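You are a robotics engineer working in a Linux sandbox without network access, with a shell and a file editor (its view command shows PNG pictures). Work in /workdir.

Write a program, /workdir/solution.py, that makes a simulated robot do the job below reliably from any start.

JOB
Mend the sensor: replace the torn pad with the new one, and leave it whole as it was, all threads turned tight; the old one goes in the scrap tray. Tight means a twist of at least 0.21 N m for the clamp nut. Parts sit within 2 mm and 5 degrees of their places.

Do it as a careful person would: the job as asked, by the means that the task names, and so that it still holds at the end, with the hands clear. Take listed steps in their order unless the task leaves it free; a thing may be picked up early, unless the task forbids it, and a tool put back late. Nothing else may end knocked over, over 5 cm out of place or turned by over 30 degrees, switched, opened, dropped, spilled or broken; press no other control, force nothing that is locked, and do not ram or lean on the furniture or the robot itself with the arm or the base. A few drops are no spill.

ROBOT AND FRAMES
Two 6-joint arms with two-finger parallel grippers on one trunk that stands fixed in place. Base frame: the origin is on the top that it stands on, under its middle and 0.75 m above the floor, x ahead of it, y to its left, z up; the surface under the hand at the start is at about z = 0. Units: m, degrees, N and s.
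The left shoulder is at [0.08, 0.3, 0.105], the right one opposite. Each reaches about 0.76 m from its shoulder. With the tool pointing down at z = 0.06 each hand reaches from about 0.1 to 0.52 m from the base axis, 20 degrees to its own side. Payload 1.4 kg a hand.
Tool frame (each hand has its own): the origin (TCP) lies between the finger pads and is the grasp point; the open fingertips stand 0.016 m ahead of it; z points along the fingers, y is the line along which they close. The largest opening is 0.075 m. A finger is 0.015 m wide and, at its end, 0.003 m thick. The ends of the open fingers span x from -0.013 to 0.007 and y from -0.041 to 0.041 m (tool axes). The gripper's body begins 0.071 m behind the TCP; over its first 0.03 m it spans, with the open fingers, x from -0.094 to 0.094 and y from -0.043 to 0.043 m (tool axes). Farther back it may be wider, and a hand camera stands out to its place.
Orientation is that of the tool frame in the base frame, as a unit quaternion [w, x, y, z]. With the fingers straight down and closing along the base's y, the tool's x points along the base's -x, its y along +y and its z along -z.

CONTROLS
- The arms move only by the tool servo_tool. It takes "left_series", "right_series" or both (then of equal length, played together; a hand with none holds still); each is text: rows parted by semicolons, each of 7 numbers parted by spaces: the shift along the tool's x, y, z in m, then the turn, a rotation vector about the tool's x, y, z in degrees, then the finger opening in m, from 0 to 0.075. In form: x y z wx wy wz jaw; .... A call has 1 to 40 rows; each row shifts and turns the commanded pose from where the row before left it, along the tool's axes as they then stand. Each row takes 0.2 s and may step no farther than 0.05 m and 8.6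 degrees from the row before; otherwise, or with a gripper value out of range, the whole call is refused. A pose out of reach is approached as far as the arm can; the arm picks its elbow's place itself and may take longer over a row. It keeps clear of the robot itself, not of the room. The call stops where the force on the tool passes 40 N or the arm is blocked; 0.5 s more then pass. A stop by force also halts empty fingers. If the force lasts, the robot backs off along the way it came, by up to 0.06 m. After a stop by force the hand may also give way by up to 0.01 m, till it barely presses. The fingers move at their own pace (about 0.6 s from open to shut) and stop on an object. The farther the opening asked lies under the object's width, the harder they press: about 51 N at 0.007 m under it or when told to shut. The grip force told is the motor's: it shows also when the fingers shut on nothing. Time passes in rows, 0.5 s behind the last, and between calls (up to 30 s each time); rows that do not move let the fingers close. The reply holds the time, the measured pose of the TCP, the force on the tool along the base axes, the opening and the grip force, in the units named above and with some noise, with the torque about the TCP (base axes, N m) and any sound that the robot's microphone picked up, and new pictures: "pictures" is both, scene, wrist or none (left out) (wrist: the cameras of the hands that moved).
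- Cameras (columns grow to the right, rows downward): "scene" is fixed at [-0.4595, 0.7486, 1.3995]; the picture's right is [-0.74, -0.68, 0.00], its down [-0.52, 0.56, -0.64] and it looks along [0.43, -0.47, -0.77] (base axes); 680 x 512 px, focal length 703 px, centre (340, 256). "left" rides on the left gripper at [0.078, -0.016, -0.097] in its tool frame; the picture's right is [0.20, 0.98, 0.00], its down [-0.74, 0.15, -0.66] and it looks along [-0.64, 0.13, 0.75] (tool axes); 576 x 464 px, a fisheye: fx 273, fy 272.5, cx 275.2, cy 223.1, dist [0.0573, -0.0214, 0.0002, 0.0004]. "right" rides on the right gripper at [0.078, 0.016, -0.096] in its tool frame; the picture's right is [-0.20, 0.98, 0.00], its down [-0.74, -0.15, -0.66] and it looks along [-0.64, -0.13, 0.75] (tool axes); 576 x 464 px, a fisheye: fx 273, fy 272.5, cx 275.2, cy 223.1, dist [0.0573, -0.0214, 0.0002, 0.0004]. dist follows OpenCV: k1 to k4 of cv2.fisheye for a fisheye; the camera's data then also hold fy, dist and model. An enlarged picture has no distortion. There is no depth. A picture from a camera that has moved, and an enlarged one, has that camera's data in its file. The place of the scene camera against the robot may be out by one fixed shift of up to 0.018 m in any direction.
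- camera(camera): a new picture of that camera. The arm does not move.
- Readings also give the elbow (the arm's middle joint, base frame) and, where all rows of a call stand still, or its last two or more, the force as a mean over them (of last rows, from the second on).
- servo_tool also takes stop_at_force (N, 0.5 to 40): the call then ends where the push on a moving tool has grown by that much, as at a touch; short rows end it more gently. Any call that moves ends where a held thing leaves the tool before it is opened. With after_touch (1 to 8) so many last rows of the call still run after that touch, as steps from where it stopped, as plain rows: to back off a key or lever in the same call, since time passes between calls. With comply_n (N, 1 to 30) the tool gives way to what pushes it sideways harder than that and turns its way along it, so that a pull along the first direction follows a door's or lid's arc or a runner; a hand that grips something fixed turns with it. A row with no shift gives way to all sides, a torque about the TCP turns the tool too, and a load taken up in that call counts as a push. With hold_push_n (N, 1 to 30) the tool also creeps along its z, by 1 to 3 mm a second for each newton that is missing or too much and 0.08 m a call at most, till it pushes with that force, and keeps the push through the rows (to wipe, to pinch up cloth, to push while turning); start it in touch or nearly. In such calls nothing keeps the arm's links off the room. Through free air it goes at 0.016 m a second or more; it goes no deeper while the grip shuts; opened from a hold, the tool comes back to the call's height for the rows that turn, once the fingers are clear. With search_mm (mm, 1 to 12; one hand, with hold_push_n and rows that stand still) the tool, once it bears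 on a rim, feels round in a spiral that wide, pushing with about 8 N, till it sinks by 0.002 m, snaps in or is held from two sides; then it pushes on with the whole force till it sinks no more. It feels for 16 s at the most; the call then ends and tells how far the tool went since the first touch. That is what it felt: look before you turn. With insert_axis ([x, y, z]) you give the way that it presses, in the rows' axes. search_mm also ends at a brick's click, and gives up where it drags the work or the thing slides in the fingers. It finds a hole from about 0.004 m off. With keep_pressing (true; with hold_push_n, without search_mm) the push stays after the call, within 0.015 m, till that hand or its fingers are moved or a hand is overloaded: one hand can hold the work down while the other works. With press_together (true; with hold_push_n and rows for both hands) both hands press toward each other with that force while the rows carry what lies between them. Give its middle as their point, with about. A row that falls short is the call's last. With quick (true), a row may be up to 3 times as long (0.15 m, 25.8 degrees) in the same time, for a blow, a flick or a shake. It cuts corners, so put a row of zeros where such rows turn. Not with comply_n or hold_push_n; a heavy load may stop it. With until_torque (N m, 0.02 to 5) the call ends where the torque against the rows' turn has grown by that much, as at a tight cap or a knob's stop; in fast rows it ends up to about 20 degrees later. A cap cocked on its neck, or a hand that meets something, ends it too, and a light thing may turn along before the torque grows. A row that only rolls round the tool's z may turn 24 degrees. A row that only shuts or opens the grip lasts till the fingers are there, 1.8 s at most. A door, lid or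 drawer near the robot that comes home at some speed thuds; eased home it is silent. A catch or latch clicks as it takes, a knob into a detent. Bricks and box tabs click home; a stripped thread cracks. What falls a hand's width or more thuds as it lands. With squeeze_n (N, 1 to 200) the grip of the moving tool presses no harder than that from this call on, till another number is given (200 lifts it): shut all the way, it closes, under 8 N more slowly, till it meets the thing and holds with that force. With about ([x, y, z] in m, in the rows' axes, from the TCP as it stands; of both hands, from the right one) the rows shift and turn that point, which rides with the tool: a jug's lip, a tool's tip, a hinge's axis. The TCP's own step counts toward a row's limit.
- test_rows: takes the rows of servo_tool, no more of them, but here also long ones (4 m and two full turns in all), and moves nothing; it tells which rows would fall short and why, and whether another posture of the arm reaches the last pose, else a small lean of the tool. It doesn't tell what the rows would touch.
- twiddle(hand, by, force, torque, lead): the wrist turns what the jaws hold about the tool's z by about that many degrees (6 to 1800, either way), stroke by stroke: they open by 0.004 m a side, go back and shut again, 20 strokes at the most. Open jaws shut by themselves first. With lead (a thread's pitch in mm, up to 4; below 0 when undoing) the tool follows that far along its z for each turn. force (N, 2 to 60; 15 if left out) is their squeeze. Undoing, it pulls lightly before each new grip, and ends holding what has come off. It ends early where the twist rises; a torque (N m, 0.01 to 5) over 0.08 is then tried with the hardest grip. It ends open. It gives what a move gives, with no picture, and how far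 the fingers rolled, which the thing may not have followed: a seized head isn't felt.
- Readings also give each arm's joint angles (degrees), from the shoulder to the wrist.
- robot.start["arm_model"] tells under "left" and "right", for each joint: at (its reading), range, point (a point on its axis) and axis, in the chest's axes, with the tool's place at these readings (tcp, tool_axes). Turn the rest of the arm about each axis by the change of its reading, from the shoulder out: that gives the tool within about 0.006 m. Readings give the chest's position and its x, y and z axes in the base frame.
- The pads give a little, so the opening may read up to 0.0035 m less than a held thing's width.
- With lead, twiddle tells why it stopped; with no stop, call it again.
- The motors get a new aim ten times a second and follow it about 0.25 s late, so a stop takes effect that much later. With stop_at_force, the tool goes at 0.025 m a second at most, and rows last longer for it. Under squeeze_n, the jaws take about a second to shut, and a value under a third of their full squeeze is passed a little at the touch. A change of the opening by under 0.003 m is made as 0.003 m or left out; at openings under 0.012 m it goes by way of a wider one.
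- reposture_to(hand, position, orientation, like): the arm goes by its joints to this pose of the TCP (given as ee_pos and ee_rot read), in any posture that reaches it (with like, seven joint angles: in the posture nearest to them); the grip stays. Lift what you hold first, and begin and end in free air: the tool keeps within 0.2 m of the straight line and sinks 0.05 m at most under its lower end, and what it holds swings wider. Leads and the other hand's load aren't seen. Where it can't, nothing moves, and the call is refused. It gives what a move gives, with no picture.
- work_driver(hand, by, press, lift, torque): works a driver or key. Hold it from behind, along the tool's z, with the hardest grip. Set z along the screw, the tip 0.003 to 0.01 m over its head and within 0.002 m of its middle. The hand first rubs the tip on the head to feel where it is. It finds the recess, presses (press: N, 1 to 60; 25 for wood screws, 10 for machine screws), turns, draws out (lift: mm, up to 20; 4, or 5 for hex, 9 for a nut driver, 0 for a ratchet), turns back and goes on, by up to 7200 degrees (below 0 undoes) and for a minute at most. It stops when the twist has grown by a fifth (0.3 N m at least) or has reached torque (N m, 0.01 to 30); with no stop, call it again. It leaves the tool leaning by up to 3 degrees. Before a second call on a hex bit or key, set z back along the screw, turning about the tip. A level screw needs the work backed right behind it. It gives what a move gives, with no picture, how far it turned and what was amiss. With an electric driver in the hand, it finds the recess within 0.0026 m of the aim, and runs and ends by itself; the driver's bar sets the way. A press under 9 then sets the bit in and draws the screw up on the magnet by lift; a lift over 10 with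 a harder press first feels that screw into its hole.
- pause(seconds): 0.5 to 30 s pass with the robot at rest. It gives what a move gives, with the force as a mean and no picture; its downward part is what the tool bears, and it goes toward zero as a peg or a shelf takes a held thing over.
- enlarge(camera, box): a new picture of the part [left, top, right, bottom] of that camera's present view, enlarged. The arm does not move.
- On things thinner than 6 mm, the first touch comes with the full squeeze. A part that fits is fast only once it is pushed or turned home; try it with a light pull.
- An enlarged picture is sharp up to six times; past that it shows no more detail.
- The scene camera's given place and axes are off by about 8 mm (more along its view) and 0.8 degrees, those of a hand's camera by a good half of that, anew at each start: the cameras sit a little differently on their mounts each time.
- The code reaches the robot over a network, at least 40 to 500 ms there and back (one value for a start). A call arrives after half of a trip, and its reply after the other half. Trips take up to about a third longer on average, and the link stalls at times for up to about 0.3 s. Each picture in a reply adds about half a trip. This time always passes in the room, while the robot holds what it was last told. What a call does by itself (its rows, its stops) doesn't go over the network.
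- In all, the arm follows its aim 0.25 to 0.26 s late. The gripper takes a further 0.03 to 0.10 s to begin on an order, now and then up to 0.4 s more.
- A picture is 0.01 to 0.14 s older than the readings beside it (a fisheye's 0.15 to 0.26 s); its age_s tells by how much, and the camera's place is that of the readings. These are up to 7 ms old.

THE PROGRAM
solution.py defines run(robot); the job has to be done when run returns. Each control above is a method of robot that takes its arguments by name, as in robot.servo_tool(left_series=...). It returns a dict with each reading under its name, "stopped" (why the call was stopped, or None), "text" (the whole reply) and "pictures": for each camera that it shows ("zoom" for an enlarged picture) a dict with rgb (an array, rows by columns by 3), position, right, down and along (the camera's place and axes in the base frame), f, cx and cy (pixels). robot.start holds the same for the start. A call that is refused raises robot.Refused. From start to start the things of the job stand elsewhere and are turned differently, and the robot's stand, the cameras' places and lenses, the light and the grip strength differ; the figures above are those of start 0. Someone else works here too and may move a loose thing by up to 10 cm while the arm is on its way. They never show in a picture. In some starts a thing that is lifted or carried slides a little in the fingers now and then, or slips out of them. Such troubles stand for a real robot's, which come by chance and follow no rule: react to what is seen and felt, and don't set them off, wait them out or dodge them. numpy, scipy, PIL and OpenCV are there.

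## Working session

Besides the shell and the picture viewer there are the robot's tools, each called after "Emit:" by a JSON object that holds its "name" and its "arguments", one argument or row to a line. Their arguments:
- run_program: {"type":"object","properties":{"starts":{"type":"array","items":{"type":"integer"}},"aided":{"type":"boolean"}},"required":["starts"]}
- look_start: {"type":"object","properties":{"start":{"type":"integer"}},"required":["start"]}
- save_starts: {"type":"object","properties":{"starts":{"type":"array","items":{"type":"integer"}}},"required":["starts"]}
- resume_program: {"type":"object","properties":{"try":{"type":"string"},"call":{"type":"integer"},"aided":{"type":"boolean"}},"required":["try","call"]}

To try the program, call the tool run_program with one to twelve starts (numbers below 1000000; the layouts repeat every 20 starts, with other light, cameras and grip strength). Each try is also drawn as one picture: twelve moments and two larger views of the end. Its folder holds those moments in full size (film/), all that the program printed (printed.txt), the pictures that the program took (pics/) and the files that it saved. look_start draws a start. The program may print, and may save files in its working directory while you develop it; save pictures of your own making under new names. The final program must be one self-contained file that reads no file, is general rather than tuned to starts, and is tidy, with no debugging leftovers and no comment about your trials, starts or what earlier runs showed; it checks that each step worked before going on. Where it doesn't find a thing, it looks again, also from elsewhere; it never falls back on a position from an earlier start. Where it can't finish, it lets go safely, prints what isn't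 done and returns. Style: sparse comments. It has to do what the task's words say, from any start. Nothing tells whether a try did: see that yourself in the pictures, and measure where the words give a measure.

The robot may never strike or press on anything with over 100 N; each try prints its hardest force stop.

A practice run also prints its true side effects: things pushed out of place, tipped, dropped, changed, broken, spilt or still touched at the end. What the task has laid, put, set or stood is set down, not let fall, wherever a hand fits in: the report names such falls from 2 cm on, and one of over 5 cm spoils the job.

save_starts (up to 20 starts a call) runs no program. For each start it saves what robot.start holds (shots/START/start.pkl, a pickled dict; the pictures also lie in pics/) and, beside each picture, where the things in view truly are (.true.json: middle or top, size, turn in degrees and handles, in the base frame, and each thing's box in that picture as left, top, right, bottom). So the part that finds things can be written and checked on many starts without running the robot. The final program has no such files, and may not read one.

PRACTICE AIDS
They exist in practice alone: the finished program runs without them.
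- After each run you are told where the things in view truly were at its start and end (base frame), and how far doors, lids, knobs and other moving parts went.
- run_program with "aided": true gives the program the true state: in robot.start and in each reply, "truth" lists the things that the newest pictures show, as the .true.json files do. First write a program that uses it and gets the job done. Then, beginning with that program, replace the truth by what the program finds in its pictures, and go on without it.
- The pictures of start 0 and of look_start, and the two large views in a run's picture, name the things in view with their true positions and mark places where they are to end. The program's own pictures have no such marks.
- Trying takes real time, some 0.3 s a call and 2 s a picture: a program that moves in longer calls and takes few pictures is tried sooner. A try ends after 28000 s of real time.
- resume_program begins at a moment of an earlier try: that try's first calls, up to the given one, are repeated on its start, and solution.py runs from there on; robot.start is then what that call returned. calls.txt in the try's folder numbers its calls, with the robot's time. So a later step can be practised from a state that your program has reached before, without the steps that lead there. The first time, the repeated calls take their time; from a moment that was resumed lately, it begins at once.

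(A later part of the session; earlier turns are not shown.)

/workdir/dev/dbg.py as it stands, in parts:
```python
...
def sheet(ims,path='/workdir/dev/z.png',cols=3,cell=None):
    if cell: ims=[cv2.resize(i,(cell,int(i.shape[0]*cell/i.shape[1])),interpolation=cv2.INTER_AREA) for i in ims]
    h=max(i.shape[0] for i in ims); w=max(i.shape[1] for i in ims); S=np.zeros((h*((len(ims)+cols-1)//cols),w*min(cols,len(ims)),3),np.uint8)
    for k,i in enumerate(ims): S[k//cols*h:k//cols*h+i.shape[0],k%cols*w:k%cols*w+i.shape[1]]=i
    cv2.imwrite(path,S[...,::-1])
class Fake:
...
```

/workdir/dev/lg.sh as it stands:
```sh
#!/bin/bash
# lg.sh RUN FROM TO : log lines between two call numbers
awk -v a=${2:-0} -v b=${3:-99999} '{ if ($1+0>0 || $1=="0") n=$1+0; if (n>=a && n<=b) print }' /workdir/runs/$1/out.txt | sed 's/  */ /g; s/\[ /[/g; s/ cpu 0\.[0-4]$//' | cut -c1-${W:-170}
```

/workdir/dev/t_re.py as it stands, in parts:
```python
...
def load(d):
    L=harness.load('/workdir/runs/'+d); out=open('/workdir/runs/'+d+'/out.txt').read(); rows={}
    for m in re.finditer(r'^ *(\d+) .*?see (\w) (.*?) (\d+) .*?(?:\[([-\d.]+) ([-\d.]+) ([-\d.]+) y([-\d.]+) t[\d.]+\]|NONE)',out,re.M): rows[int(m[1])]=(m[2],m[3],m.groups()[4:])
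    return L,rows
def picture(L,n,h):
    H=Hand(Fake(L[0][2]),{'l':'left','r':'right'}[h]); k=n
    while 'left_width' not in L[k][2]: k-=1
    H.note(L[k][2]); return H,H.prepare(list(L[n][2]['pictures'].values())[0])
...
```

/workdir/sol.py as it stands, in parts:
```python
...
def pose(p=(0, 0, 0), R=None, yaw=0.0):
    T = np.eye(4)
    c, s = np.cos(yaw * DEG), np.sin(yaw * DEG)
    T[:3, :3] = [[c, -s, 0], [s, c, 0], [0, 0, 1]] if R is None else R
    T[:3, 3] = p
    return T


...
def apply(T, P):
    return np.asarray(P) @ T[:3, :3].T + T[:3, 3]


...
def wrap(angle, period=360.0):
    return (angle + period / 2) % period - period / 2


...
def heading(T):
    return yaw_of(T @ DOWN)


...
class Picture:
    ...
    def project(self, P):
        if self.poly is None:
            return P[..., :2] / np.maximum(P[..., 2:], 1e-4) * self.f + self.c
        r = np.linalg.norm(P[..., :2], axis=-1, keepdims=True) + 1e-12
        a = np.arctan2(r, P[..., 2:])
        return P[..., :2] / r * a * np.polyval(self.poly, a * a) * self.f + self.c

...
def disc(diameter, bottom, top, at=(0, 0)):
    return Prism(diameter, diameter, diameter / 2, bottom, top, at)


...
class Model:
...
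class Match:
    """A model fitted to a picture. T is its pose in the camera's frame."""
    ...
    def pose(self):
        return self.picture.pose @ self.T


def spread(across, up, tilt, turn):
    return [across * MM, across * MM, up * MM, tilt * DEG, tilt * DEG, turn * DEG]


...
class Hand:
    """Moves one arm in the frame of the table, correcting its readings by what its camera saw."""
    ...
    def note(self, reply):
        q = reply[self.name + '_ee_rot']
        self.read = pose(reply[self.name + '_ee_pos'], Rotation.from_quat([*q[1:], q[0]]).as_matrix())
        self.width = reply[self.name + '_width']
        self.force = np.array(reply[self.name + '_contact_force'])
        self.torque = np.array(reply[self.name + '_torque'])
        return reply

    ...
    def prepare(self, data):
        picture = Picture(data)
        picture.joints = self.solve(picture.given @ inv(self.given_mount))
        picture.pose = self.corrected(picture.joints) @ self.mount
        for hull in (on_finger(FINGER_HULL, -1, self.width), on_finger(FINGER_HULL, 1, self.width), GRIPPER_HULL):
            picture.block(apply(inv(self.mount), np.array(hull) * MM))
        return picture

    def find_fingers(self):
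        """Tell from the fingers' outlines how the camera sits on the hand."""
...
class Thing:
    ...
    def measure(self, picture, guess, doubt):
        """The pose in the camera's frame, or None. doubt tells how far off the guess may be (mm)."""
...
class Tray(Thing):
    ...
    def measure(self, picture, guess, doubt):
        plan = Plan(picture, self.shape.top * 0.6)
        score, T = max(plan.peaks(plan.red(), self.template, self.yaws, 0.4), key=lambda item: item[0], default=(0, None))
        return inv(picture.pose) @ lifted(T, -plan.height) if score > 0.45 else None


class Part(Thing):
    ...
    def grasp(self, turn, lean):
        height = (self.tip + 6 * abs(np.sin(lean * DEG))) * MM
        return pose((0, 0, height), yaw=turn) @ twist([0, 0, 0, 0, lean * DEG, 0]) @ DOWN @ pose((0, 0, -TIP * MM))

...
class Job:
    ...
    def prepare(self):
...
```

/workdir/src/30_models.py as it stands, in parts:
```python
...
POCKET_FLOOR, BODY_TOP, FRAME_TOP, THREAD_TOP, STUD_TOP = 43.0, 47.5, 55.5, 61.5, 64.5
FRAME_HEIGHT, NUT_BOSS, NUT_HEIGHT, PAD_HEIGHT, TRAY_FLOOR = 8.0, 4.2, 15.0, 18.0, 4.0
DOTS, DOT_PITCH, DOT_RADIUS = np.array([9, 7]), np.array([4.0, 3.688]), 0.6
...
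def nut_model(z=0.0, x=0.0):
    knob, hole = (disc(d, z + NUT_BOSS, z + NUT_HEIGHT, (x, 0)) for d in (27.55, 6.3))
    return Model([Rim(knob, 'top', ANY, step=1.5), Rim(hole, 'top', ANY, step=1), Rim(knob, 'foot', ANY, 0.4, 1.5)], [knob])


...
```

```bash
cd /workdir; cat > dev/t_ins.py <<'E'
"""measured vs true nut offset from its stud, in the hand's heading axes"""
import sys,re; sys.path[:0]=['/workdir/dev','/workdir']
from t_re import *
for d in sys.argv[1:]:
    L,rows=load(d); print(d); out=open('/workdir/runs/'+d+'/out.txt').read().split('\n')
    known=None
    ns=sorted(rows)
    for n in ns:
        h,name,v=rows[n]
        if 'nut' not in name or v[0] is None or float(v[2])<55 or float(v[2])>76 or n+1 not in rows or rows[n+1][1]!='sensor' or rows[n+1][2][0] is None: continue
        T=[t for t in L[n]['truth']] if 0 else L[n][2]['truth']
        S=[t for t in L[n+1][2]['truth'] if t['name']=='touch sensor']
        N=[t for t in T if t['name']=='clamp nut']
        if not S or not N: continue
        S=S[0]; St=pose([*S['centre'][:2],0],yaw=S['yaw']); s=[float(x) for x in rows[n+1][2]]; Sm=pose(np.array(s[:3])/1000,yaw=s[3])
        if abs(wrap(S['yaw']-s[3]))>90: St=St@pose(yaw=180)
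        x=.046*(1 if '+' in name else -1)
        Nm=np.array(v[:3],float)/1000
        N=min(N,key=lambda t:np.linalg.norm(np.array(t['centre'])-Nm))
        H,pic=picture(L,n,h); R=pose(yaw=heading(H.read))[:3,:3].T
        m=R@(Nm-apply(Sm,[x,0,0]))*1000; t=R@(np.array(N['centre'])-[0,0,.0075]-apply(St,[x,0,0]))*1000
        print(n,h,name[6:],'meas',m.round(1),'true',t.round(1),'err',(m-t).round(1),'size',np.array(N['size'])*1000)
E
python3 dev/t_ins.py 014_start1 014_start10 014_start4 014_start8
```

```text
014_start1
432 l nut- meas [-3.   0.7 74.7] true [-4.6  0.2 75.5] err [ 1.6  0.5 -0.8] size [28. 28. 15.]
435 l nut- meas [-1.7  1.6 67.6] true [-3.2  0.3 67.5] err [1.5 1.3 0.1] size [28. 28. 15.]
445 l nut- meas [-0.4  0.5 64.3] true [-2.4 -0.4 64.5] err [ 2.   0.9 -0.2] size [28. 28. 15.]
450 l nut- meas [-2.4 -0.9 64.4] true [-3.9 -1.8 64.5] err [ 1.4  1.  -0.1] size [28. 28. 15.]
455 l nut- meas [-2.9 -1.  64.3] true [-4.5 -1.2 64.5] err [ 1.6  0.2 -0.2] size [28. 28. 15.]
461 l nut- meas [-4.8 -1.3 64.3] true [-5.9 -2.6 64.5] err [ 1.2  1.3 -0.2] size [28. 28. 15.]
467 l nut- meas [ 1.2  1.3 69.6] true [ 0.4  1.  70.5] err [ 0.8  0.3 -0.9] size [28. 28. 15.]
470 l nut- meas [ 1.1  0.6 68.9] true [-0.3  0.3 69.5] err [ 1.5  0.3 -0.6] size [28. 28. 15.]
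483 l nut- meas [ 2.4  0.5 60.8] true [ 0.4 -0.4 61.5] err [ 2.   0.9 -0.7] size [28. 28. 15.]
632 l nut+ meas [-0.8  0.3 73.3] true [-2.5  0.3 74.5] err [ 1.7 -0.  -1.2] size [28. 28. 15.]
635 l nut+ meas [-0.3 -0.7 69.6] true [-2.5 -1.1 70.5] err [ 2.2  0.4 -0.9] size [28. 28. 15.]
647 l nut+ meas [-1.1 -0.3 63.9] true [-2.5 -1.1 64.5] err [ 1.5  0.8 -0.6] size [28. 28. 15.]
652 l nut+ meas [-1.3 -0.2 63.9] true [-3.2 -0.4 64.5] err [ 2.   0.2 -0.6] size [28. 28. 15.]
657 l nut+ meas [-2.  -0.2 64. ] true [-3.2 -0.4 64.5] err [ 1.2  0.2 -0.5] size [28. 28. 15.]
662 l nut+ meas [-2.7  0.4 63.9] true [-4.6 -0.4 64.5] err [ 2.   0.8 -0.6] size [28. 28. 15.]
670 l nut+ meas [-0.9 -0.  72.1] true [-2.4 -0.9 73.5] err [ 1.5  0.9 -1.4] size [28. 28. 15.]
673 l nut+ meas [-1.5 -0.4 68.7] true [-3.3 -0.6 69.5] err [ 1.8  0.3 -0.8] size [28. 28. 15.]
685 l nut+ meas [-0.1 -0.7 63.5] true [-1.4 -1.2 64.5] err [ 1.3  0.5 -1. ] size [28. 28. 15.]
690 l nut+ meas [-0.3 -0.5 63.6] true [-1.4 -1.2 64.5] err [ 1.1  0.7 -0.9] size [28. 28. 15.]
695 l nut+ meas [-0.5 -0.3 63.4] true [-2.3 -1.  64.5] err [ 1.8  0.7 -1.1] size [28. 28. 15.]
700 l nut+ meas [-1.5  0.2 63.7] true [-3.3 -0.7 64.5] err [ 1.8  0.9 -0.8] size [28. 28. 15.]
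708 l nut+ meas [ 0.7 -1.4 72.6] true [-0.6 -1.7 74.5] err [ 1.3  0.3 -1.9] size [28. 28. 15.]
711 l nut+ meas [ 1.  -0.9 70.1] true [ 0.3 -1.5 71.5] err [ 0.6  0.6 -1.4] size [28. 28. 15.]
723 l nut+ meas [-0.7 -1.  63.3] true [-1.6 -2.  64.5] err [ 0.9  1.  -1.2] size [28. 28. 15.]
728 l nut+ meas [-0.8 -0.9 63.2] true [-1.6 -2.  64.5] err [ 0.8  1.1 -1.3] size [28. 28. 15.]
014_start10
424 l nut- meas [ 2.2 -1.4 70.2] true [ 0.7 -0.8 71.5] err [ 1.5 -0.6 -1.3] size [28. 28. 15.]
427 l nut- meas [ 1.2 -0.6 66. ] true [-0.2 -0.3 67.5] err [ 1.3 -0.3 -1.5] size [28. 28. 15.]
439 l nut- meas [-1.9 -2.8 62.9] true [-3.8 -3.  64.5] err [ 1.9  0.2 -1.6] size [28. 28. 15.]
446 l nut- meas [-3.5 -0.1 63.3] true [-4.6 -0.3 64.5] err [ 1.1  0.2 -1.2] size [28. 28. 15.]
452 l nut- meas [-5.2  0.8 63.7] true [-6.4  0.5 64.5] err [ 1.2  0.3 -0.8] size [28. 28. 15.]
457 l nut- meas [-6.8  1.6 63.3] true [-8.2  1.4 64.5] err [ 1.4  0.2 -1.2] size [28. 28. 15.]
463 l nut- meas [ 1.8 -0.5 73.3] true [-0.2 -0.3 74.5] err [ 1.9 -0.2 -1.2] size [28. 28. 15.]
466 l nut- meas [ 1.8  0.4 69. ] true [ 0.3  0.6 70.5] err [ 1.5 -0.2 -1.5] size [28. 28. 15.]
472 l nut- meas [-0.5 -0.7 62.9] true [-1.5 -0.8 64.5] err [ 1.   0.  -1.6] size [28. 28. 15.]
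519 r nut- meas [ 2.5  1.1 72.1] true [ 1.9  0.7 72.5] err [ 0.6  0.4 -0.4] size [28. 28. 15.]
522 r nut- meas [ 3.1 -0.5 69.6] true [ 2.4 -0.2 69.5] err [ 0.7 -0.4  0.1] size [28. 28. 15.]
532 r nut- meas [ 1.   1.4 64.3] true [ 0.6  1.  64.5] err [ 0.4  0.4 -0.2] size [28. 28. 15.]
539 r nut- meas [ 0.8  0.1 61.3] true [-0.3  0.5 61.5] err [ 1.1 -0.4 -0.2] size [28. 28. 15.]
662 l nut+ meas [-1.6  0.8 73.5] true [-1.9 -0.1 74.5] err [ 0.3  0.9 -1. ] size [28. 28. 15.]
665 l nut+ meas [-2.1  0.  68.7] true [-3.2 -0.6 69.5] err [ 1.2  0.6 -0.8] size [28. 28. 15.]
676 l nut+ meas [-1.3 -1.  63.6] true [-2.  -2.3 64.5] err [ 0.6  1.4 -0.9] size [28. 28. 15.]
682 l nut+ meas [-1.9 -0.7 63.9] true [-2.8 -1.9 64.5] err [ 0.9  1.2 -0.6] size [28. 28. 15.]
688 l nut+ meas [-4.3 -0.6 64.5] true [-3.7 -1.5 64.5] err [-0.6  0.9  0. ] size [28. 28. 15.]
693 l nut+ meas [-5.5 -0.3 64.5] true [-5.5 -0.7 64.5] err [-0.   0.4  0. ] size [28. 28. 15.]
699 l nut+ meas [-1.   2.3 72.8] true [-1.   1.6 72.5] err [-0.   0.7  0.3] size [28. 28. 15.]
702 l nut+ meas [-1.1  2.3 67.6] true [-1.   1.6 67.5] err [-0.1  0.6  0.1] size [28. 28. 15.]
713 l nut+ meas [-2.8 -1.4 64.6] true [-2.8 -1.9 64.5] err [0.  0.5 0.1] size [28. 28. 15.]
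719 l nut+ meas [-3.3 -1.2 64.4] true [-3.7 -1.5 64.5] err [ 0.4  0.3 -0.1] size [28. 28. 15.]
725 l nut+ meas [-4.5 -1.  64.4] true [-5.  -1.9 64.5] err [ 0.6  0.9 -0.1] size [28. 28. 15.]
730 l nut+ meas [-5.8 -0.9 64.1] true [-5.9 -1.6 64.5] err [ 0.1  0.7 -0.4] size [28. 28. 15.]
738 l nut+ meas [ 0.2  1.9 73.2] true [-1.1  1.6 74.5] err [ 1.3  0.3 -1.3] size [28. 28. 15.]
741 l nut+ meas [ 0.4  1.4 70. ] true [-1.1  1.6 70.5] err [ 1.5 -0.2 -0.5] size [28. 28. 15.]
753 l nut+ meas [-2.5  0.6 63.9] true [-4.   0.5 64.5] err [ 1.5  0.1 -0.6] size [28. 28. 15.]
759 l nut+ meas [-2.2  0.3 64.1] true [-3.  -0.5 64.5] err [ 0.8  0.8 -0.4] size [28. 28. 15.]
765 l nut+ meas [-3.6 -0.4 64.2] true [-5.  -0.7 64.5] err [ 1.4  0.3 -0.3] size [28. 28. 15.]
770 l nut+ meas [-5.9 -1.  64. ] true [-6.9 -1.9 64.5] err [ 0.9  0.9 -0.5] size [28. 28. 15.]
776 l nut+ meas [-3.2  0.6 72.4] true [-4.  -0.6 73.5] err [ 0.8  1.1 -1.1] size [28. 28. 15.]
779 l nut+ meas [-0.6  0.7 69.3] true [-2.   0.5 70.5] err [ 1.5  0.2 -1.2] size [28. 28. 15.]
794 l nut+ meas [ 0.4 -0.1 61.3] true [ 0.  -0.4 61.5] err [ 0.3  0.2 -0.2] size [28. 28. 15.]
014_start4
438 l nut- meas [ 0.2  0.  71.1] true [-1.7 -0.8 72.5] err [ 1.9  0.8 -1.4] size [28. 28. 15.]
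441 l nut- meas [-0.5  0.1 66.9] true [-2.3 -0.1 68.5] err [ 1.8  0.2 -1.6] size [28. 28. 15.]
451 l nut- meas [ 0.1  0.9 62.6] true [-1.5  0.6 64.5] err [ 1.6  0.3 -1.9] size [28. 28. 15.]
515 l nut- meas [-1.7 -0.7 72.4] true [-3.  -0.8 73.5] err [ 1.4  0.1 -1.1] size [28. 28. 15.]
518 l nut- meas [-0.5 -0.7 69.1] true [-1.6 -0.9 70.5] err [ 1.1  0.2 -1.4] size [28. 28. 15.]
526 l nut- meas [-0.4 -0.4 62.7] true [-1.7 -0.8 64.5] err [ 1.2  0.5 -1.8] size [28. 28. 15.]
014_start8
430 r nut- meas [ 2.   2.5 71.3] true [ 1.5  2.6 71.5] err [ 0.5 -0.1 -0.2] size [28. 28. 15.]
433 r nut- meas [ 0.6  1.2 68.1] true [-0.2  1.1 68.5] err [ 0.8  0.1 -0.4] size [28. 28. 15.]
443 r nut- meas [ 0.6 -0.6 61.6] true [-0.5  0.2 61.5] err [ 1.1 -0.7  0.1] size [28. 28. 15.]
556 l nut+ meas [-0.2 -1.1 74.4] true [-2.4 -0.8 75.5] err [ 2.1 -0.3 -1.1] size [28. 28. 15.]
559 l nut+ meas [-0.4 -1.2 66.4] true [-2.4 -0.8 67.5] err [ 2.  -0.5 -1.1] size [28. 28. 15.]
571 l nut+ meas [-0.3 -2.2 63.2] true [-1.7 -2.1 64.5] err [ 1.4 -0.2 -1.3] size [28. 28. 15.]
```

```bash
cd /workdir; cat > solution.py <<'E'
import sys; sys.path[:0]=['/workdir/dev','/workdir']
import numpy as np
def tr(r):
    return [(t['name'][:9],t['centre']) for t in r['truth'] if t['name'] in('clamp nut','touch sensor')]
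def run(robot):
    h='left'
    r=robot.camera(camera=h); print(tr(r))
    r=robot.pause(seconds=0.5); print(r['clock'],r[h+'_ee_pos'],r[h+'_contact_force'],r[h+'_width'])
    r=robot.servo_tool(**{h+'_series':';'.join(['0 0 0 0 0 0 0.024']*3)},hold_push_n=5,search_mm=5)
    print('\n'.join(l for l in r['text'].split('\n') if not l.startswith(('right','chest','truth','left_j','left_elb')))[:900], r['stopped'])
    r=robot.camera(camera=h); print(tr(r))
    r=robot.servo_tool(**{h+'_series':';'.join(['0 0 0 0 0 0 0.024']*3)}); print(r['clock'],r[h+'_ee_pos'],r[h+'_contact_force'],r[h+'_width'])
E
grep -n -E '^(67[4-7]|44[4-5]|45[0-1]) ' runs/014_start10/calls.txt | cut -c1-150; head -3 runs/014_start10/calls.txt | cut -c1-200
```

```text
444:444 717.0 s servo_tool
445:445 718.0 s servo_tool
450:450 724.7 s servo_tool
451:451 725.7 s servo_tool
674:674 1077.5 s servo_tool
675:675 1078.5 s servo_tool
676:676 1078.5 s enlarge
677:677 1078.8 s enlarge
1 2.8 s servo_tool
2 5.5 s servo_tool
3 5.6 s enlarge
```

Emit:
{"name": "resume_program", "arguments": {
  "try": "014_start4",
  "call": 452,
  "aided": true
}}

```text
start 4: the program ran to its end; ended at 750 s after 5 calls; force stops 0; side effects: ts nut1 is still touched; picture: runs/015_start4/film.png
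truly, at the start (base frame, m): touch sensor middle [0.214, 0.164, 0.032], turned -100.0 degrees; pad middle [0.311, 0.461, 0.009], turned -9.0 degrees; clamp frame middle [0.214, 0.164, 0.052], turned -100.0 degrees; clamp nut middle [0.222, 0.21, 0.063], turned -100.0 degrees; clamp nut middle [0.206, 0.119, 0.063], turned -100.0 degrees; torn pad middle [0.214, 0.164, 0.052], turned -100.0 degrees; scrap top [0.322, -0.265, 0.004], turned -83.0 degrees; kitting board middle [0.385, 0.35, 0.004], turned -107.0 degrees; scrap tray middle [0.322, -0.265, 0.013], turned -83.0 degrees; small white box middle [0.531, 0.451, 0.034], turned -90.0 degrees; violet test lamp middle [0.486, -0.486, 0.042], turned 142.0 degrees; test lamp switch middle [0.467, -0.511, 0.03], turned to 7.0 degrees (shut -7.0, open 7.0); leaflet middle [0.539, -0.023, 0.133], turned -95.0 degrees; tracker power switch middle [0.495, -0.65, 0.051], turned to -7.0 degrees (shut -7.0, open 7.0); grey lead middle [0.126, -0.594, 0.011]; log key middle [0.495, -0.7, 0.048], slid to -0.0 (shut 0.0, open 0.005)
truly, at the end (base frame, m): touch sensor middle [0.215, 0.163, 0.032], turned -99.0 degrees; pad middle [0.215, 0.164, 0.052], turned -99.0 degrees; clamp frame middle [0.215, 0.164, 0.052], turned -99.0 degrees; clamp nut middle [0.193, 0.014, 0.008], turned 141.0 degrees; clamp nut middle [0.208, 0.118, 0.069], turned 159.0 degrees; torn pad middle [0.319, -0.269, 0.013], turned -178.0 degrees; scrap top [0.323, -0.265, 0.004], turned -83.0 degrees; grey lead middle [0.126, -0.594, 0.011]; scrap tray middle [0.323, -0.265, 0.013], turned -83.0 degrees; grey plug middle [0.028, -0.57, 0.015], turned -90.0 degrees; test lamp switch middle [0.467, -0.511, 0.03], turned to 7.0 degrees (shut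 -7.0, open 7.0); violet test lamp middle [0.486, -0.486, 0.042], turned 142.0 degrees; kitting board middle [0.385, 0.35, 0.004], turned -107.0 degrees; grey plug middle [0.028, -0.618, 0.015], turned -90.0 degrees; yellow lead middle [0.125, -0.688, 0.011]; yellow plug middle [0.028, -0.664, 0.015], turned -90.0 degrees
truly, parts that move: test lamp switch turns from -7 (shut) to 7 (open) degrees: 7 at the start, 7 to 7 on the way, 7 at the end; tracker power switch turns from -7 (shut) to 7 (open) degrees: -7 at the start, -7 to -7 on the way, -7 at the end; log key slides from 0 (shut) to 5 (open) mm: -0 at the start, -0 to -0 on the way, -0 at the end
[('touch sen', [0.215, 0.163, 0.032]), ('clamp nut', [0.193, 0.014, 0.008]), ('clamp nut', [0.207, 0.119, 0.072])]
732.1 [0.2127, 0.1273, 0.084] [3.3, -2.8, 6.6] 0.0269
clock: 748.9
left_ee_pos: [0.2142, 0.126, 0.0794]
left_ee_rot: [-0.012, 0.346, 0.937, 0.032]
left_contact_force: [-0.5, 1.5, 6.9]
left_mean force: [-0.76, -1.36, 6.23]
left_torque: [-0.13, 0.07, -0.01]
left_width: 0.0269
left_grip_force: 22.4
left joints allow a turn about the tool's z of: [130.0, -110.0]
the left tool went since the first touch: [0.0015, -0.0011, -0.0046] None
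[('touch sen', [0.215, 0.163, 0.032]), ('clamp nut', [0.193, 0.014, 0.008]), ('clamp nut', [0.208, 0.118, 0.069])]
750.3 [0.2142, 0.126, 0.0794] [-1.3, 2.5, 5.9] 0.0269
```

```bash
cd /workdir; cat > solution.py <<'E'
import sys; sys.path[:0]=['/workdir/dev','/workdir']
import numpy as np
def tr(r):
    return [(t['centre'],t['yaw']) for t in r['truth'] if t['name'] in('clamp nut',) and t['centre'][2]>.05]
def run(robot):
    h='left'
    def go(rows,**k):
        r=robot.servo_tool(**{h+'_series':';'.join(x+' 0.024' for x in rows)},**k); print(r['clock'],r[h+'_ee_pos'],r[h+'_contact_force'],r[h+'_torque'],r['stopped'],[l for l in r['text'].split('\n') if 'went' in l or 'sound' in l]); return r
    Z='0 0 0 0 0 0'
    go([Z]*2,hold_push_n=5,search_mm=4)
    print('again'); go([Z]*2,hold_push_n=5,search_mm=4)
    for k in range(4):
        print('turn'); go(['0 0 0 0 0 6']*4+[Z]*2)
        print('pull'); go(['0 0 -0.002 0 0 0']*4+[Z]*2); print(tr(robot.camera(camera=h)))
        go(['0 0 0.002 0 0 0']*4+[Z]*2)
E
for s in 1 10 4 8; do dev/lg.sh 014_start$s | grep -E 'stroke|comes_off|do_up|undo' | awk '/comes_off/{printf "%s:%s ", e, $NF} /stroke/{for(i=1;i<NF;i++) if($i=="eng") e=$(i+1)} /undo|do_up/{printf "| %s ", $3} END{print ""}'; done
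cat > /tmp/v.py <<'E'
import sys; sys.path[:0]=['/workdir/dev','/workdir']
from t_re import *
ims=[]
for d,ns in (('014_start1',(445,)),('014_start10',(472,532,713)),('014_start4',(451,)),('014_start8',(571,))):
    L,rows=load(d)
    for n in ns:
        H,pic=picture(L,n,rows[n][0]); pic.blocked[:]=0
        G=inv(H.mount)@Nut(1).grasp(0,0); G=inv(H.mount)@inv(Nut(1).grasp(0,0))
        T=Nut(1).measure(pic,pic.pose@G,20); m=Match(pic,nut_model(),T,spread(4,4,2,2),(3,2))
        u=pic.project(apply(m.T,[0,0,.012])).astype(int); k=2.2
        im=pic.rgb[u[1]-100:u[1]+100,u[0]-100:u[0]+100]; im=np.clip((im/np.percentile(im,97))**.7*255,0,255).astype(np.uint8)
        im=cv2.resize(im,None,fx=k,fy=k,interpolation=cv2.INTER_CUBIC)
        for p in pic.project(apply(m.T,m.rows[::2,:3])): cv2.circle(im,tuple((((p-u+100)+.5)*k-.5).round().astype(int).tolist()),1,(0,255,0),-1)
        ims.append(im)
sheet(ims,cols=3)
E
python3 /tmp/v.py
```

```text
| undo -0.13:False -0.50:True | undo -0.12:True | do_up 1.19:False | do_up | do_up 6.50:False | do_up 
| undo -0.13:True | undo -0.12:True | do_up | do_up 1.19:False | do_up | do_up 1.08:False 
| undo -0.12:True | undo -0.13:True | do_up 0.94:True | do_up 
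| undo -0.14:True | undo -0.13:True | do_up 1.12:False | do_up | do_up Traceback (most recent call last):
  File "/tmp/v.py", line 9, in <module>
    T=Nut(1).measure(pic,pic.pose@G,20); m=Match(pic,nut_model(),T,spread(4,4,2,2),(3,2))
                                           ~~~~~^^^^^^^^^^^^^^^^^^^^^^^^^^^^^^^^^^^^^^^^^
  File "/workdir/sol.py", line 287, in __init__
    rows = model.visible(picture, self.T)
  File "/workdir/sol.py", line 241, in visible
    eye, rows = inv(T)[:3, 3], []
                ~~~^^^
  File "/workdir/sol.py", line 38, in inv
    return pose(-T[:3, :3].T @ T[:3, 3], T[:3, :3].T)
                 ~^^^^^^^^
TypeError: 'NoneType' object is not subscriptable
```

Emit:
{"name": "resume_program", "arguments": {
  "try": "014_start4",
  "call": 452,
  "aided": true
}}

```text
start 4: the program ran to its end; ended at 788 s after 18 calls; force stops 0; side effects: ts nut1 is still touched; picture: runs/016_start4/film.png
truly, at the start (base frame, m): touch sensor middle [0.214, 0.164, 0.032], turned -100.0 degrees; pad middle [0.311, 0.461, 0.009], turned -9.0 degrees; clamp frame middle [0.214, 0.164, 0.052], turned -100.0 degrees; clamp nut middle [0.222, 0.21, 0.063], turned -100.0 degrees; clamp nut middle [0.206, 0.119, 0.063], turned -100.0 degrees; torn pad middle [0.214, 0.164, 0.052], turned -100.0 degrees; scrap top [0.322, -0.265, 0.004], turned -83.0 degrees; kitting board middle [0.385, 0.35, 0.004], turned -107.0 degrees; scrap tray middle [0.322, -0.265, 0.013], turned -83.0 degrees; small white box middle [0.531, 0.451, 0.034], turned -90.0 degrees; violet test lamp middle [0.486, -0.486, 0.042], turned 142.0 degrees; test lamp switch middle [0.467, -0.511, 0.03], turned to 7.0 degrees (shut -7.0, open 7.0); leaflet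 middle [0.539, -0.023, 0.133], turned -95.0 degrees; tracker power switch middle [0.495, -0.65, 0.051], turned to -7.0 degrees (shut -7.0, open 7.0); grey lead middle [0.126, -0.594, 0.011]; log key middle [0.495, -0.7, 0.048], slid to -0.0 (shut 0.0, open 0.005)
truly, at the end (base frame, m): touch sensor middle [0.212, 0.162, 0.032], turned -101.0 degrees; pad middle [0.212, 0.162, 0.052], turned -101.0 degrees; clamp frame middle [0.212, 0.163, 0.052], turned -101.0 degrees; clamp nut middle [0.193, 0.014, 0.008], turned 141.0 degrees; clamp nut middle [0.203, 0.117, 0.069], turned 62.0 degrees; torn pad middle [0.319, -0.269, 0.013], turned -178.0 degrees; scrap top [0.323, -0.265, 0.004], turned -83.0 degrees; grey lead middle [0.126, -0.594, 0.011]; scrap tray middle [0.323, -0.265, 0.013], turned -83.0 degrees; grey plug middle [0.028, -0.57, 0.015], turned -90.0 degrees; test lamp switch middle [0.467, -0.511, 0.03], turned to 7.0 degrees (shut -7.0, open 7.0); violet test lamp middle [0.486, -0.486, 0.042], turned 142.0 degrees; kitting board middle [0.385, 0.35, 0.004], turned -107.0 degrees; grey plug middle [0.028, -0.618, 0.015], turned -90.0 degrees; yellow lead middle [0.125, -0.688, 0.011]; yellow plug middle [0.028, -0.664, 0.015], turned -90.0 degrees
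truly, parts that move: test lamp switch turns from -7 (shut) to 7 (open) degrees: 7 at the start, 7 to 7 on the way, 7 at the end; tracker power switch turns from -7 (shut) to 7 (open) degrees: -7 at the start, -7 to -7 on the way, -7 at the end; log key slides from 0 (shut) to 5 (open) mm: -0 at the start, -0 to -0 on the way, -0 at the end
747.6 [0.2142, 0.1256, 0.0796] [-0.8, 3.5, 3.7] [-0.2, 0.12, -0.02] None ['the left tool went since the first touch: [0.0017, -0.0012, -0.0045]']
again
764.8 [0.2146, 0.1265, 0.0777] [-2.0, 2.0, 6.3] [-0.12, -0.03, -0.1] None ['the left tool went since the first touch: [-0.0001, 0.0001, -0.0019]']
turn
766.7 [0.2148, 0.1259, 0.0776] [-0.3, 0.8, 8.9] [-0.13, 0.03, 0.11] None []
pull
768.5 [0.2139, 0.1257, 0.0799] [-3.6, 8.0, -15.7] [0.03, 0.12, 0.02] None []
[([0.207, 0.118, 0.069], 134.0)]
770.6 [0.2143, 0.1257, 0.0786] [3.3, -2.7, 10.6] [-0.09, 0.17, 0.01] None []
turn
772.4 [0.2151, 0.1258, 0.0782] [2.2, -3.3, 10.9] [0.0, 0.11, 0.06] None []
pull
774.2 [0.2149, 0.1259, 0.0795] [-3.1, 6.0, -13.6] [0.04, 0.04, 0.1] None []
[([0.207, 0.118, 0.069], 110.0)]
776.2 [0.2148, 0.1256, 0.0782] [3.9, -3.6, 12.6] [-0.09, 0.25, 0.09] None []
turn
778.1 [0.2161, 0.1256, 0.0778] [1.5, -3.6, 9.7] [-0.08, 0.03, 0.07] None []
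pull
779.9 [0.2134, 0.1252, 0.0797] [-1.7, 6.7, -14.5] [0.13, -0.08, -0.03] None []
[([0.204, 0.117, 0.069], 86.0)]
781.9 [0.2137, 0.1252, 0.0782] [1.1, -4.3, 10.2] [0.08, 0.19, 0.03] None []
turn
783.8 [0.2142, 0.1248, 0.0774] [0.2, -2.2, 6.7] [-0.13, -0.09, 0.08] None []
pull
785.6 [0.2126, 0.1248, 0.0788] [0.1, 3.3, -14.9] [0.09, -0.17, 0.02] None []
[([0.203, 0.117, 0.069], 62.0)]
787.6 [0.2134, 0.1248, 0.0775] [1.2, -3.6, 11.1] [-0.03, 0.18, 0.08] None []
```

View /workdir/dev/z.png

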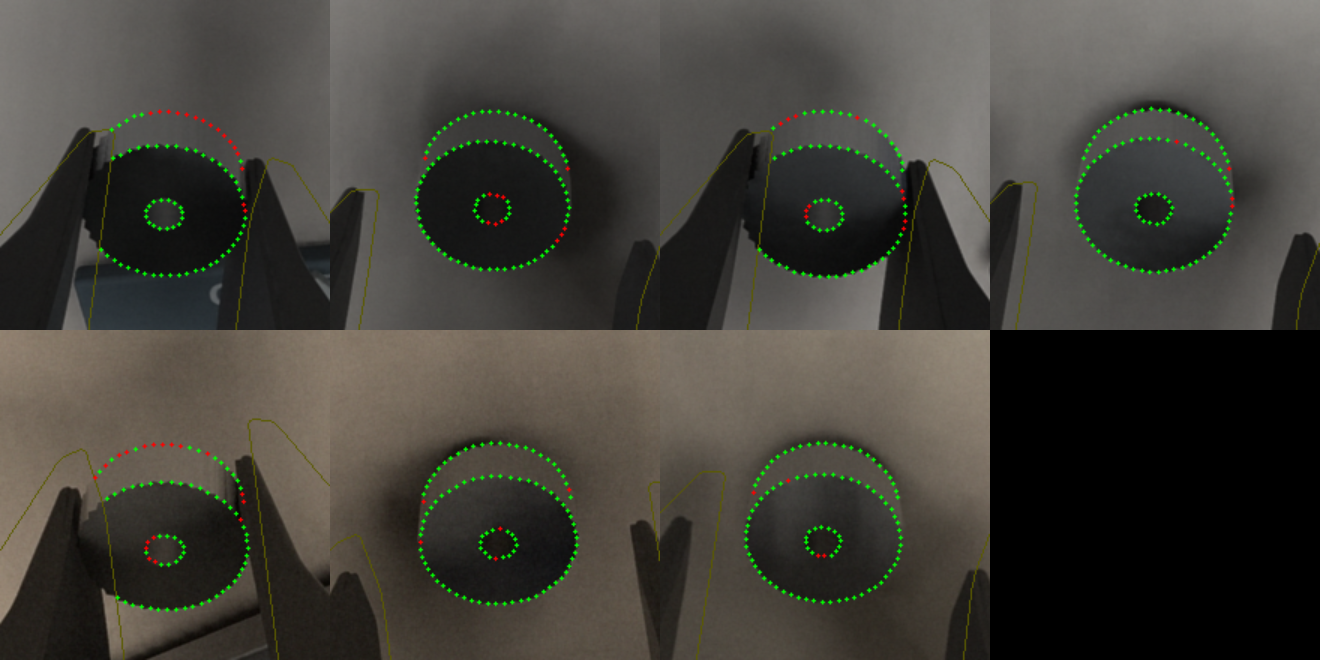

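```bash
cd /workdir; cat >> dev/t_re.py <<'E'

def mounted(L,n,h):
    """like picture, with the camera's mount found from the fingers"""
    name={'l':'left','r':'right'}[h]; key=(id(L),h)
    if key not in MOUNTS:
        k=next(i for i,(c,kw,r) in enumerate(L) if c=='enlarge' and kw['camera']==name)
        H,pic=picture(L,k,h); H.look=lambda *a:pic; assert H.find_fingers(); MOUNTS[key]=H.mount
    H=Hand(Fake(L[0][2]),name); k=n; H.mount=MOUNTS[key]
    while 'left_width' not in L[k][2]: k-=1
    H.note(L[k][2]); return H,H.prepare(list(L[n][2]['pictures'].values())[0])
MOUNTS={}
E
cat > /tmp/v.py <<'E'
import sys; sys.path[:0]=['/workdir/dev','/workdir']
from t_re import *
ims=[]; keep=[]
for d,ns in (('014_start1',(445,)),('014_start10',(472,532,713)),('014_start4',(451,)),('014_start8',(571,))):
    L,rows=load(d); keep.append(L)
    for n in ns:
        H,pic=mounted(L,n,rows[n][0])
        G=inv(H.mount)@inv(Nut(1).grasp(0,0))
        T=Nut(1).measure(pic,pic.pose@G,8); m=Match(pic,nut_model(),T,spread(4,4,2,2),(3,2))
        u=pic.project(apply(m.T,[0,0,.012])).astype(int); k=2.2
        im=pic.rgb[u[1]-100:u[1]+100,u[0]-100:u[0]+100]; im=np.clip((im/np.percentile(im,97))**.7*255,0,255).astype(np.uint8)
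        im=cv2.resize(im,None,fx=k,fy=k,interpolation=cv2.INTER_CUBIC)
        for p in pic.project(apply(m.T,m.rows[::2,:3])): cv2.circle(im,tuple((((p-u+100)+.5)*k-.5).round().astype(int).tolist()),1,(0,255,0),-1)
        ims.append(im)
sheet(ims,cols=3)
E
python3 /tmp/v.py
```

```text
(no output)
```

View /workdir/dev/z.png

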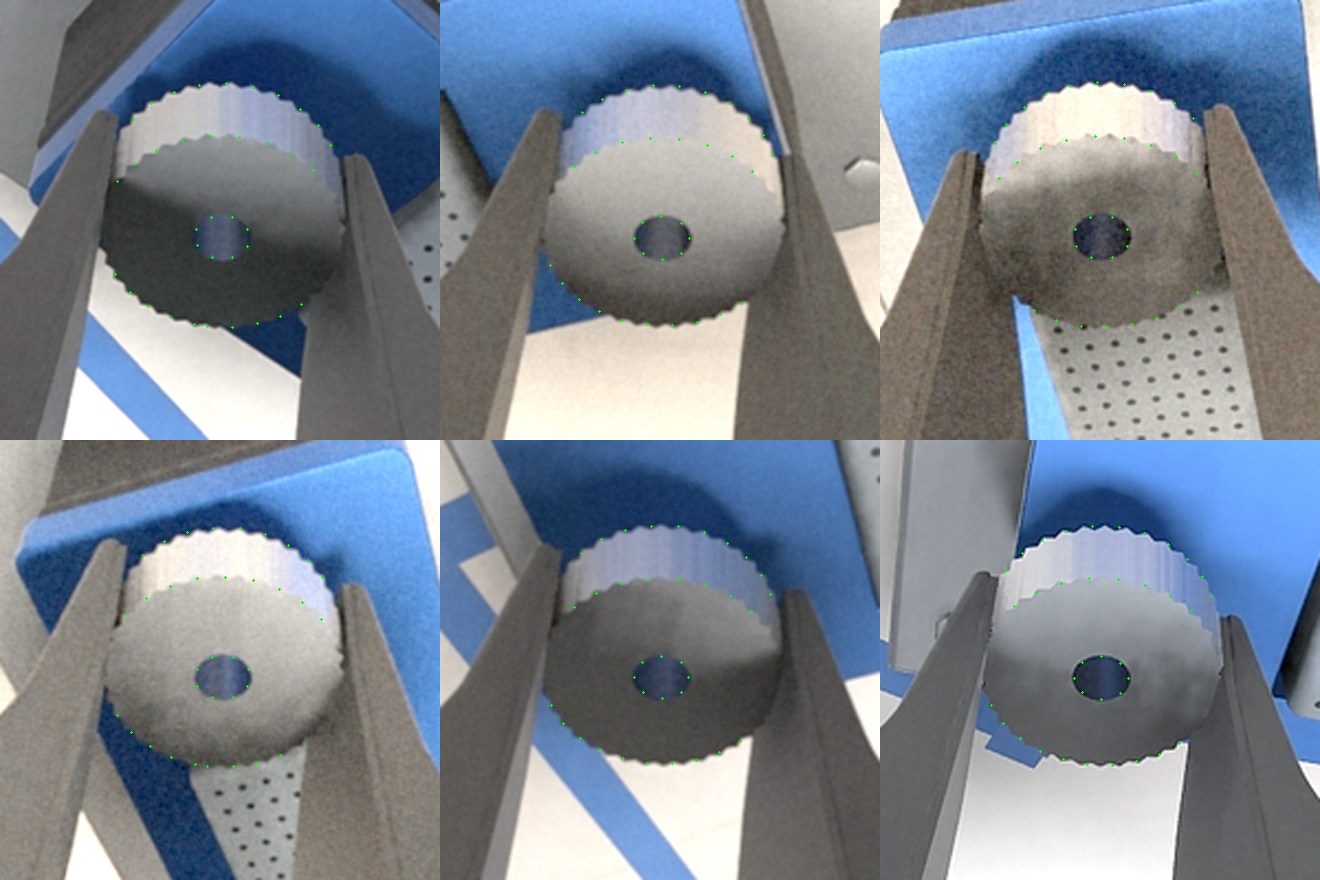

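```bash
cd /workdir; cat > /tmp/v.py <<'E'
import sys; sys.path[:0]=['/workdir/dev','/workdir']
from t_re import *
keep=[]; res={}
def model(d,b):
    knob,hole=disc(d,b,15),disc(6.3,b,15)
    return Model([Rim(knob,'top',ANY,step=1.5),Rim(hole,'top',ANY,step=1),Rim(knob,'foot',ANY,0.4,1.5)],[knob])
for d,ns in (('014_start1',(445,455,647,690,723)),('014_start10',(439,472,532,676,713,753)),('014_start4',(451,526)),('014_start8',(571,))):
    L,rows=load(d); keep.append(L)
    for n in ns:
        H,pic=mounted(L,n,rows[n][0])
        G=inv(H.mount)@inv(Nut(1).grasp(0,0))
        T=Nut(1).measure(pic,pic.pose@G,8); z0=float(rows[n][2][2])-float(rows[n+1][2][2])
        def z(D,b):
            m=Match(pic,model(D,b),T,spread(4,4,1.3,2),(3,2,2)); return m.pose[2,3]*1000,m.quality
        ref=z(27.55,4.2)[0]
        for D in (27.55,27.4,27.3,27.2):
            for b in (4,4.2,4.5,5): a,q=z(D,b); res.setdefault((D,b),[]).append((a-ref+z0-64.5,q))
for k,v in res.items(): v=np.array(v); print(k,'%.2f sd %.2f q %.3f'%(v[:,0].mean(),v[:,0].std(),v[:,1].mean()))
E
python3 /tmp/v.py;  for s in 10 8; do dev/lg.sh 014_start$s | grep -E 'stroke|again' | awk '/again/{print substr($0,1,70)} /stroke/{for(i=1;i<NF;i++) if($i=="eng") e=$(i+1); if(e>5.4&&$1>440&&$0!~/w 4/) printf "%s:%s:%s ",$1,e,$NF}'; done; W=190 dev/lg.sh 014_start10 606 617;  W=190 dev/lg.sh 014_start8 571 592
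```

```text
(27.55, 4) -1.03 sd 0.74 q 0.938
(27.55, 4.2) -0.92 sd 0.64 q 0.948
(27.55, 4.5) -0.63 sd 0.61 q 0.964
(27.55, 5) -0.15 sd 0.58 q 0.963
(27.4, 4) -0.61 sd 0.71 q 0.936
(27.4, 4.2) -0.50 sd 0.62 q 0.949
(27.4, 4.5) -0.21 sd 0.60 q 0.962
(27.4, 5) 0.28 sd 0.57 q 0.963
(27.3, 4) -0.33 sd 0.69 q 0.934
(27.3, 4.2) -0.21 sd 0.61 q 0.952
(27.3, 4.5) 0.07 sd 0.59 q 0.961
(27.3, 5) 0.57 sd 0.57 q 0.965
(27.2, 4) -0.04 sd 0.68 q 0.939
(27.2, 4.2) 0.07 sd 0.60 q 0.952
(27.2, 4.5) 0.35 sd 0.59 q 0.962
(27.2, 5) 0.86 sd 0.57 q 0.966
Looking again: the clamp frame slipped out of the fingers
Looking again: the clamp nut does not go in
Looking again: the fingers did not close on a clamp nut
604:5.48:0.05] 610:6.09:0.08] 616:6.50:0.09] Looking again: the right hand met something
632:6.50:0.25] 633:6.50:0.29] 634:6.50:0.44] 635:6.50:0.51] 636:6.50:0.53] 637:6.50:0.65] Looking again: the clamp nut does not go in
Looking again: the clamp nut does not go in
Looking again: the clamp nut does not go in
869:5.98:0.03] 875:6.50:0.14] 881:6.50:0.42] 882:6.50:0.31] 883:6.50:0.27] 884:6.50:0.26] 885:6.50:0.42] 886:6.50:] 509:5.42:0.07] 516:6.04:0.07] 522:6.50:0.22] 529:6.50:0.57] Looking again: the right arm was stopped: stopped in row 7 (right hand
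Looking again: the fingers did not close on a clamp nut
 606 976.1 stroke right clamp nut- 110 -> eng 5.48 at [307.2 -29.3 79.0 y157.4 t0.9] lag [1.7 2. 0. 0.8 -0.4 0.2] w 46.0 F [3.6 5.9 1. ] M [-0.02 0.04 -0.05]
 607 976.1 see r sensor 6 q 0.81 n 240 innov [0.3 0.2 -0.1 0.1 0. 0.1] [269.8 -2.5 -0.1 y147.2 t0.1] cpu 0.5
 608 978.0 settle [308.8 -27.3 79.0 y-22.4 t0.0] 0.0012 2 -> at [309.0 -26.6 78.1 y158.3 t0.2] lag [1.4 1. 0.9 0.9 -0.4 -0.5] w 46.0 F [3.1 4.4 1.1] M [-0.01 0.03 -0.04]
 609 979.0 grip 25.0 at [308.7 -28.1 78.0 y158.2 t0.4] lag [1.7 2.5 1.1 1.1 -0.5 -0.4] w 27.0 F [1. 0.8 0.4] M [-0.15 0.03 -0.03]
 610 983.7 stroke right clamp nut- -110 -> eng 6.09 at [309.7 -28.9 76.9 y-60.3 t0.4] lag [-0.9 1.6 1.6 0.4 0.2 -2. ] w 27.0 F [4. 3.3 0.1] M [0.02 -0.12 0.08]
 612 989.4 stroke right clamp nut- 110 -> eng 6.09 at [307.1 -28.5 78.1 y157.3 t0.9] lag [1.7 1.2 0.9 0.8 -0.3 0.3] w 46.0 F [3.6 5.1 1.3] M [-0.04 0.03 -0.04]
 613 989.4 see r sensor 6 q 0.82 n 249 innov [-0.1 0. 0. 0.1 0. -0. ] [270.3 -2.4 0.0 y147.0 t0.1] cpu 0.5
 614 991.3 settle [308.8 -27.3 79.0 y-22.4 t0.0] 0.0012 2 -> at [308.6 -28.4 79.3 y158.2 t0.2] lag [1.7 2.2 0.5 0.7 -0.1 -0.3] w 46.0 F [2.5 4.8 0.4] M [-0.03 0.02 -0.03]
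 615 992.3 grip 25.0 at [308.7 -28.6 79.1 y158.2 t0.1] lag [1.6 2.4 0.7 0.8 -0.2 -0.3] w 27.3 F [-2.4 -2.1 -0.9] M [-0.04 -0.08 -0.04]
 616 997.2 stroke right clamp nut- -110 -> eng 6.50 at [304.1 -20.0 81.9 y-60.0 t2.3] lag [4.7 -7.4 -2.7 -2. -1.2 -2.4] w 25.5 F [2.3 6.1 3.2] M [0.03 -0.07 0.09]
 617 997.2 see r sensor 6 q 0.91 n 429 innov [-0.8 1.2 -0.7 1. -0.9 -1.5] [269.0 -4.0 -0.7 y145.5 t1.3]
Looking again: the right hand met something
 617 997.2 fasten clamp nut-
 617 997.2 do_up clamp nut-
 617 997.2 hand_for clamp nut- -> right 
 571 992.2 see l clamp nut+ 4 q 0.98 n 72 innov [0.3 0. -0. 0. 0.1 0. ] [286.1 -15.7 62.1 y-161.5 t0.3]
 572 992.2 see l sensor 6 q 0.93 n 448 innov [0.2 0.3 -1.1 0. -0.1 0. ] [301.2 -61.5 -1.1 y108.6 t0.1]
 574 995.4 stroke left clamp nut+ -110 -> eng 0.01 at [286.2 -16.8 84.6 y-163.7 t0.4] lag [0.6 -1.3 -2.2 -0.3 0.1 -0.8] w 26.6 F [-4.5 4.9 1.5] M [-0.03 0.02 0.07]
 575 997.0 do_up clamp nut+
 575 997.0 hand_for clamp nut+ -> right 
 580 1012.6 see r sensor 6 q 0.83 n 329 innov [1.8 0.7 -0.5 0.8 -0.5 0. ] [299.5 -60.0 -0.5 y108.7 t1.0] cpu 0.6
 584 1020.7 see r sensor 6 q 0.81 n 363 innov [-0.5 1.2 1. -0.2 0.3 0.2] [300.8 -62.8 1.0 y108.8 t0.4] cpu 0.5
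 588 1028.7 see r sensor 6 q 0.84 n 409 innov [-0.1 -2.4 0.3 -0.6 -0.3 -0. ] [304.3 -60.5 0.3 y108.6 t0.7] cpu 0.6
 590 1032.2 see r sensor 6 q 0.87 n 438 innov [-1.3 0.5 -5.3 0.8 0.6 -0.3] [300.9 -63.8 -5.3 y108.3 t1.0]
Looking again: the right arm was stopped: stopped in row 7 (right hand): the force on the tool passed its limit at 42 N (the readings are from after the stop); the commanded pose is now the 
 591 1034.8 fasten clamp nut+
 591 1034.8 do_up clamp nut+
 591 1034.8 hand_for clamp nut+ -> right 
```

```bash
cd /workdir; sed -i 's/for d in (27.55, 6.3))/for d in (27.35, 6.3))/; s/= 8.0, 4.2, 15.0/= 8.0, 4.6, 15.0/' src/30_models.py; cat > dev/t_turn.py <<'E'
import sys,re; sys.path[:0]=['/workdir/dev','/workdir']
from t_re import *
d,a,b=sys.argv[1],int(sys.argv[2]),int(sys.argv[3])
L,rows=load(d); out=open('/workdir/runs/'+d+'/out.txt').read()
st={int(m[1]):m.groups()[1:] for m in re.finditer(r'^ *(\d+) .*stroke (\w+) .*? (-?[\d.]+) -> eng ([-\d.]+).* w (2[\d.]+) .* ([-\d.]+) *\]$',out,re.M)}
for n in range(a,b):
    if n in st: print('%s:eng %s Mz %s'%(st[n][1],st[n][2],st[n][4]),end=' ')
    if n in rows:
        H,pic=picture(L,n,rows[n][0]); N=[t for t in L[n][2]['truth'] if t['name']=='clamp nut']
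        if N: t=min(N,key=lambda t:np.linalg.norm(np.array(t['centre'])-H.read[:3,3])); print('| %d z %.0f yaw %.0f'%(n,t['centre'][2]*1000,t['yaw']))
E
python3 dev/t_turn.py 014_start10 793 892; echo;  python3 dev/t_turn.py 014_start8 442 535; echo; python3 dev/t_turn.py 014_start8 30 110
```

```text
| 794 z 69 yaw -76
| 795 z 69 yaw -76
| 800 z 69 yaw 118
| 804 z 69 yaw 118
| 808 z 69 yaw 118
| 810 z 69 yaw 118
| 821 z 68 yaw -93
| 828 z 67 yaw 49
| 835 z 67 yaw -171
| 841 z 66 yaw -29
| 847 z 66 yaw 114
| 853 z 65 yaw -104
| 859 z 64 yaw 36
| 866 z 64 yaw 179
| 872 z 63 yaw -35
| 878 z 63 yaw -96
| 890 z 63 yaw -104
| 891 z 63 yaw -104

| 443 z 69 yaw -78
| 444 z 69 yaw -78
| 449 z 68 yaw 100
| 453 z 68 yaw 100
| 457 z 68 yaw 100
| 459 z 68 yaw 100
| 469 z 68 yaw -119
| 475 z 67 yaw 24
| 481 z 67 yaw 162
| 487 z 66 yaw -57
| 493 z 65 yaw 86
| 500 z 65 yaw -134
| 506 z 64 yaw 4
| 512 z 64 yaw 149
| 519 z 63 yaw -70
| 525 z 63 yaw -100
| 533 z 63 yaw -104
| 534 z 63 yaw -104

| 33 z 63 yaw -71
| 37 z 63 yaw -71
| 41 z 63 yaw -71
| 43 z 63 yaw -71
| 49 z 64 yaw 147
| 55 z 64 yaw 6
| 61 z 65 yaw -136
| 67 z 65 yaw 82
| 73 z 66 yaw -59
| 80 z 67 yaw 160
| 86 z 67 yaw 17
| 92 z 68 yaw -124
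| 98 z 68 yaw 97
```

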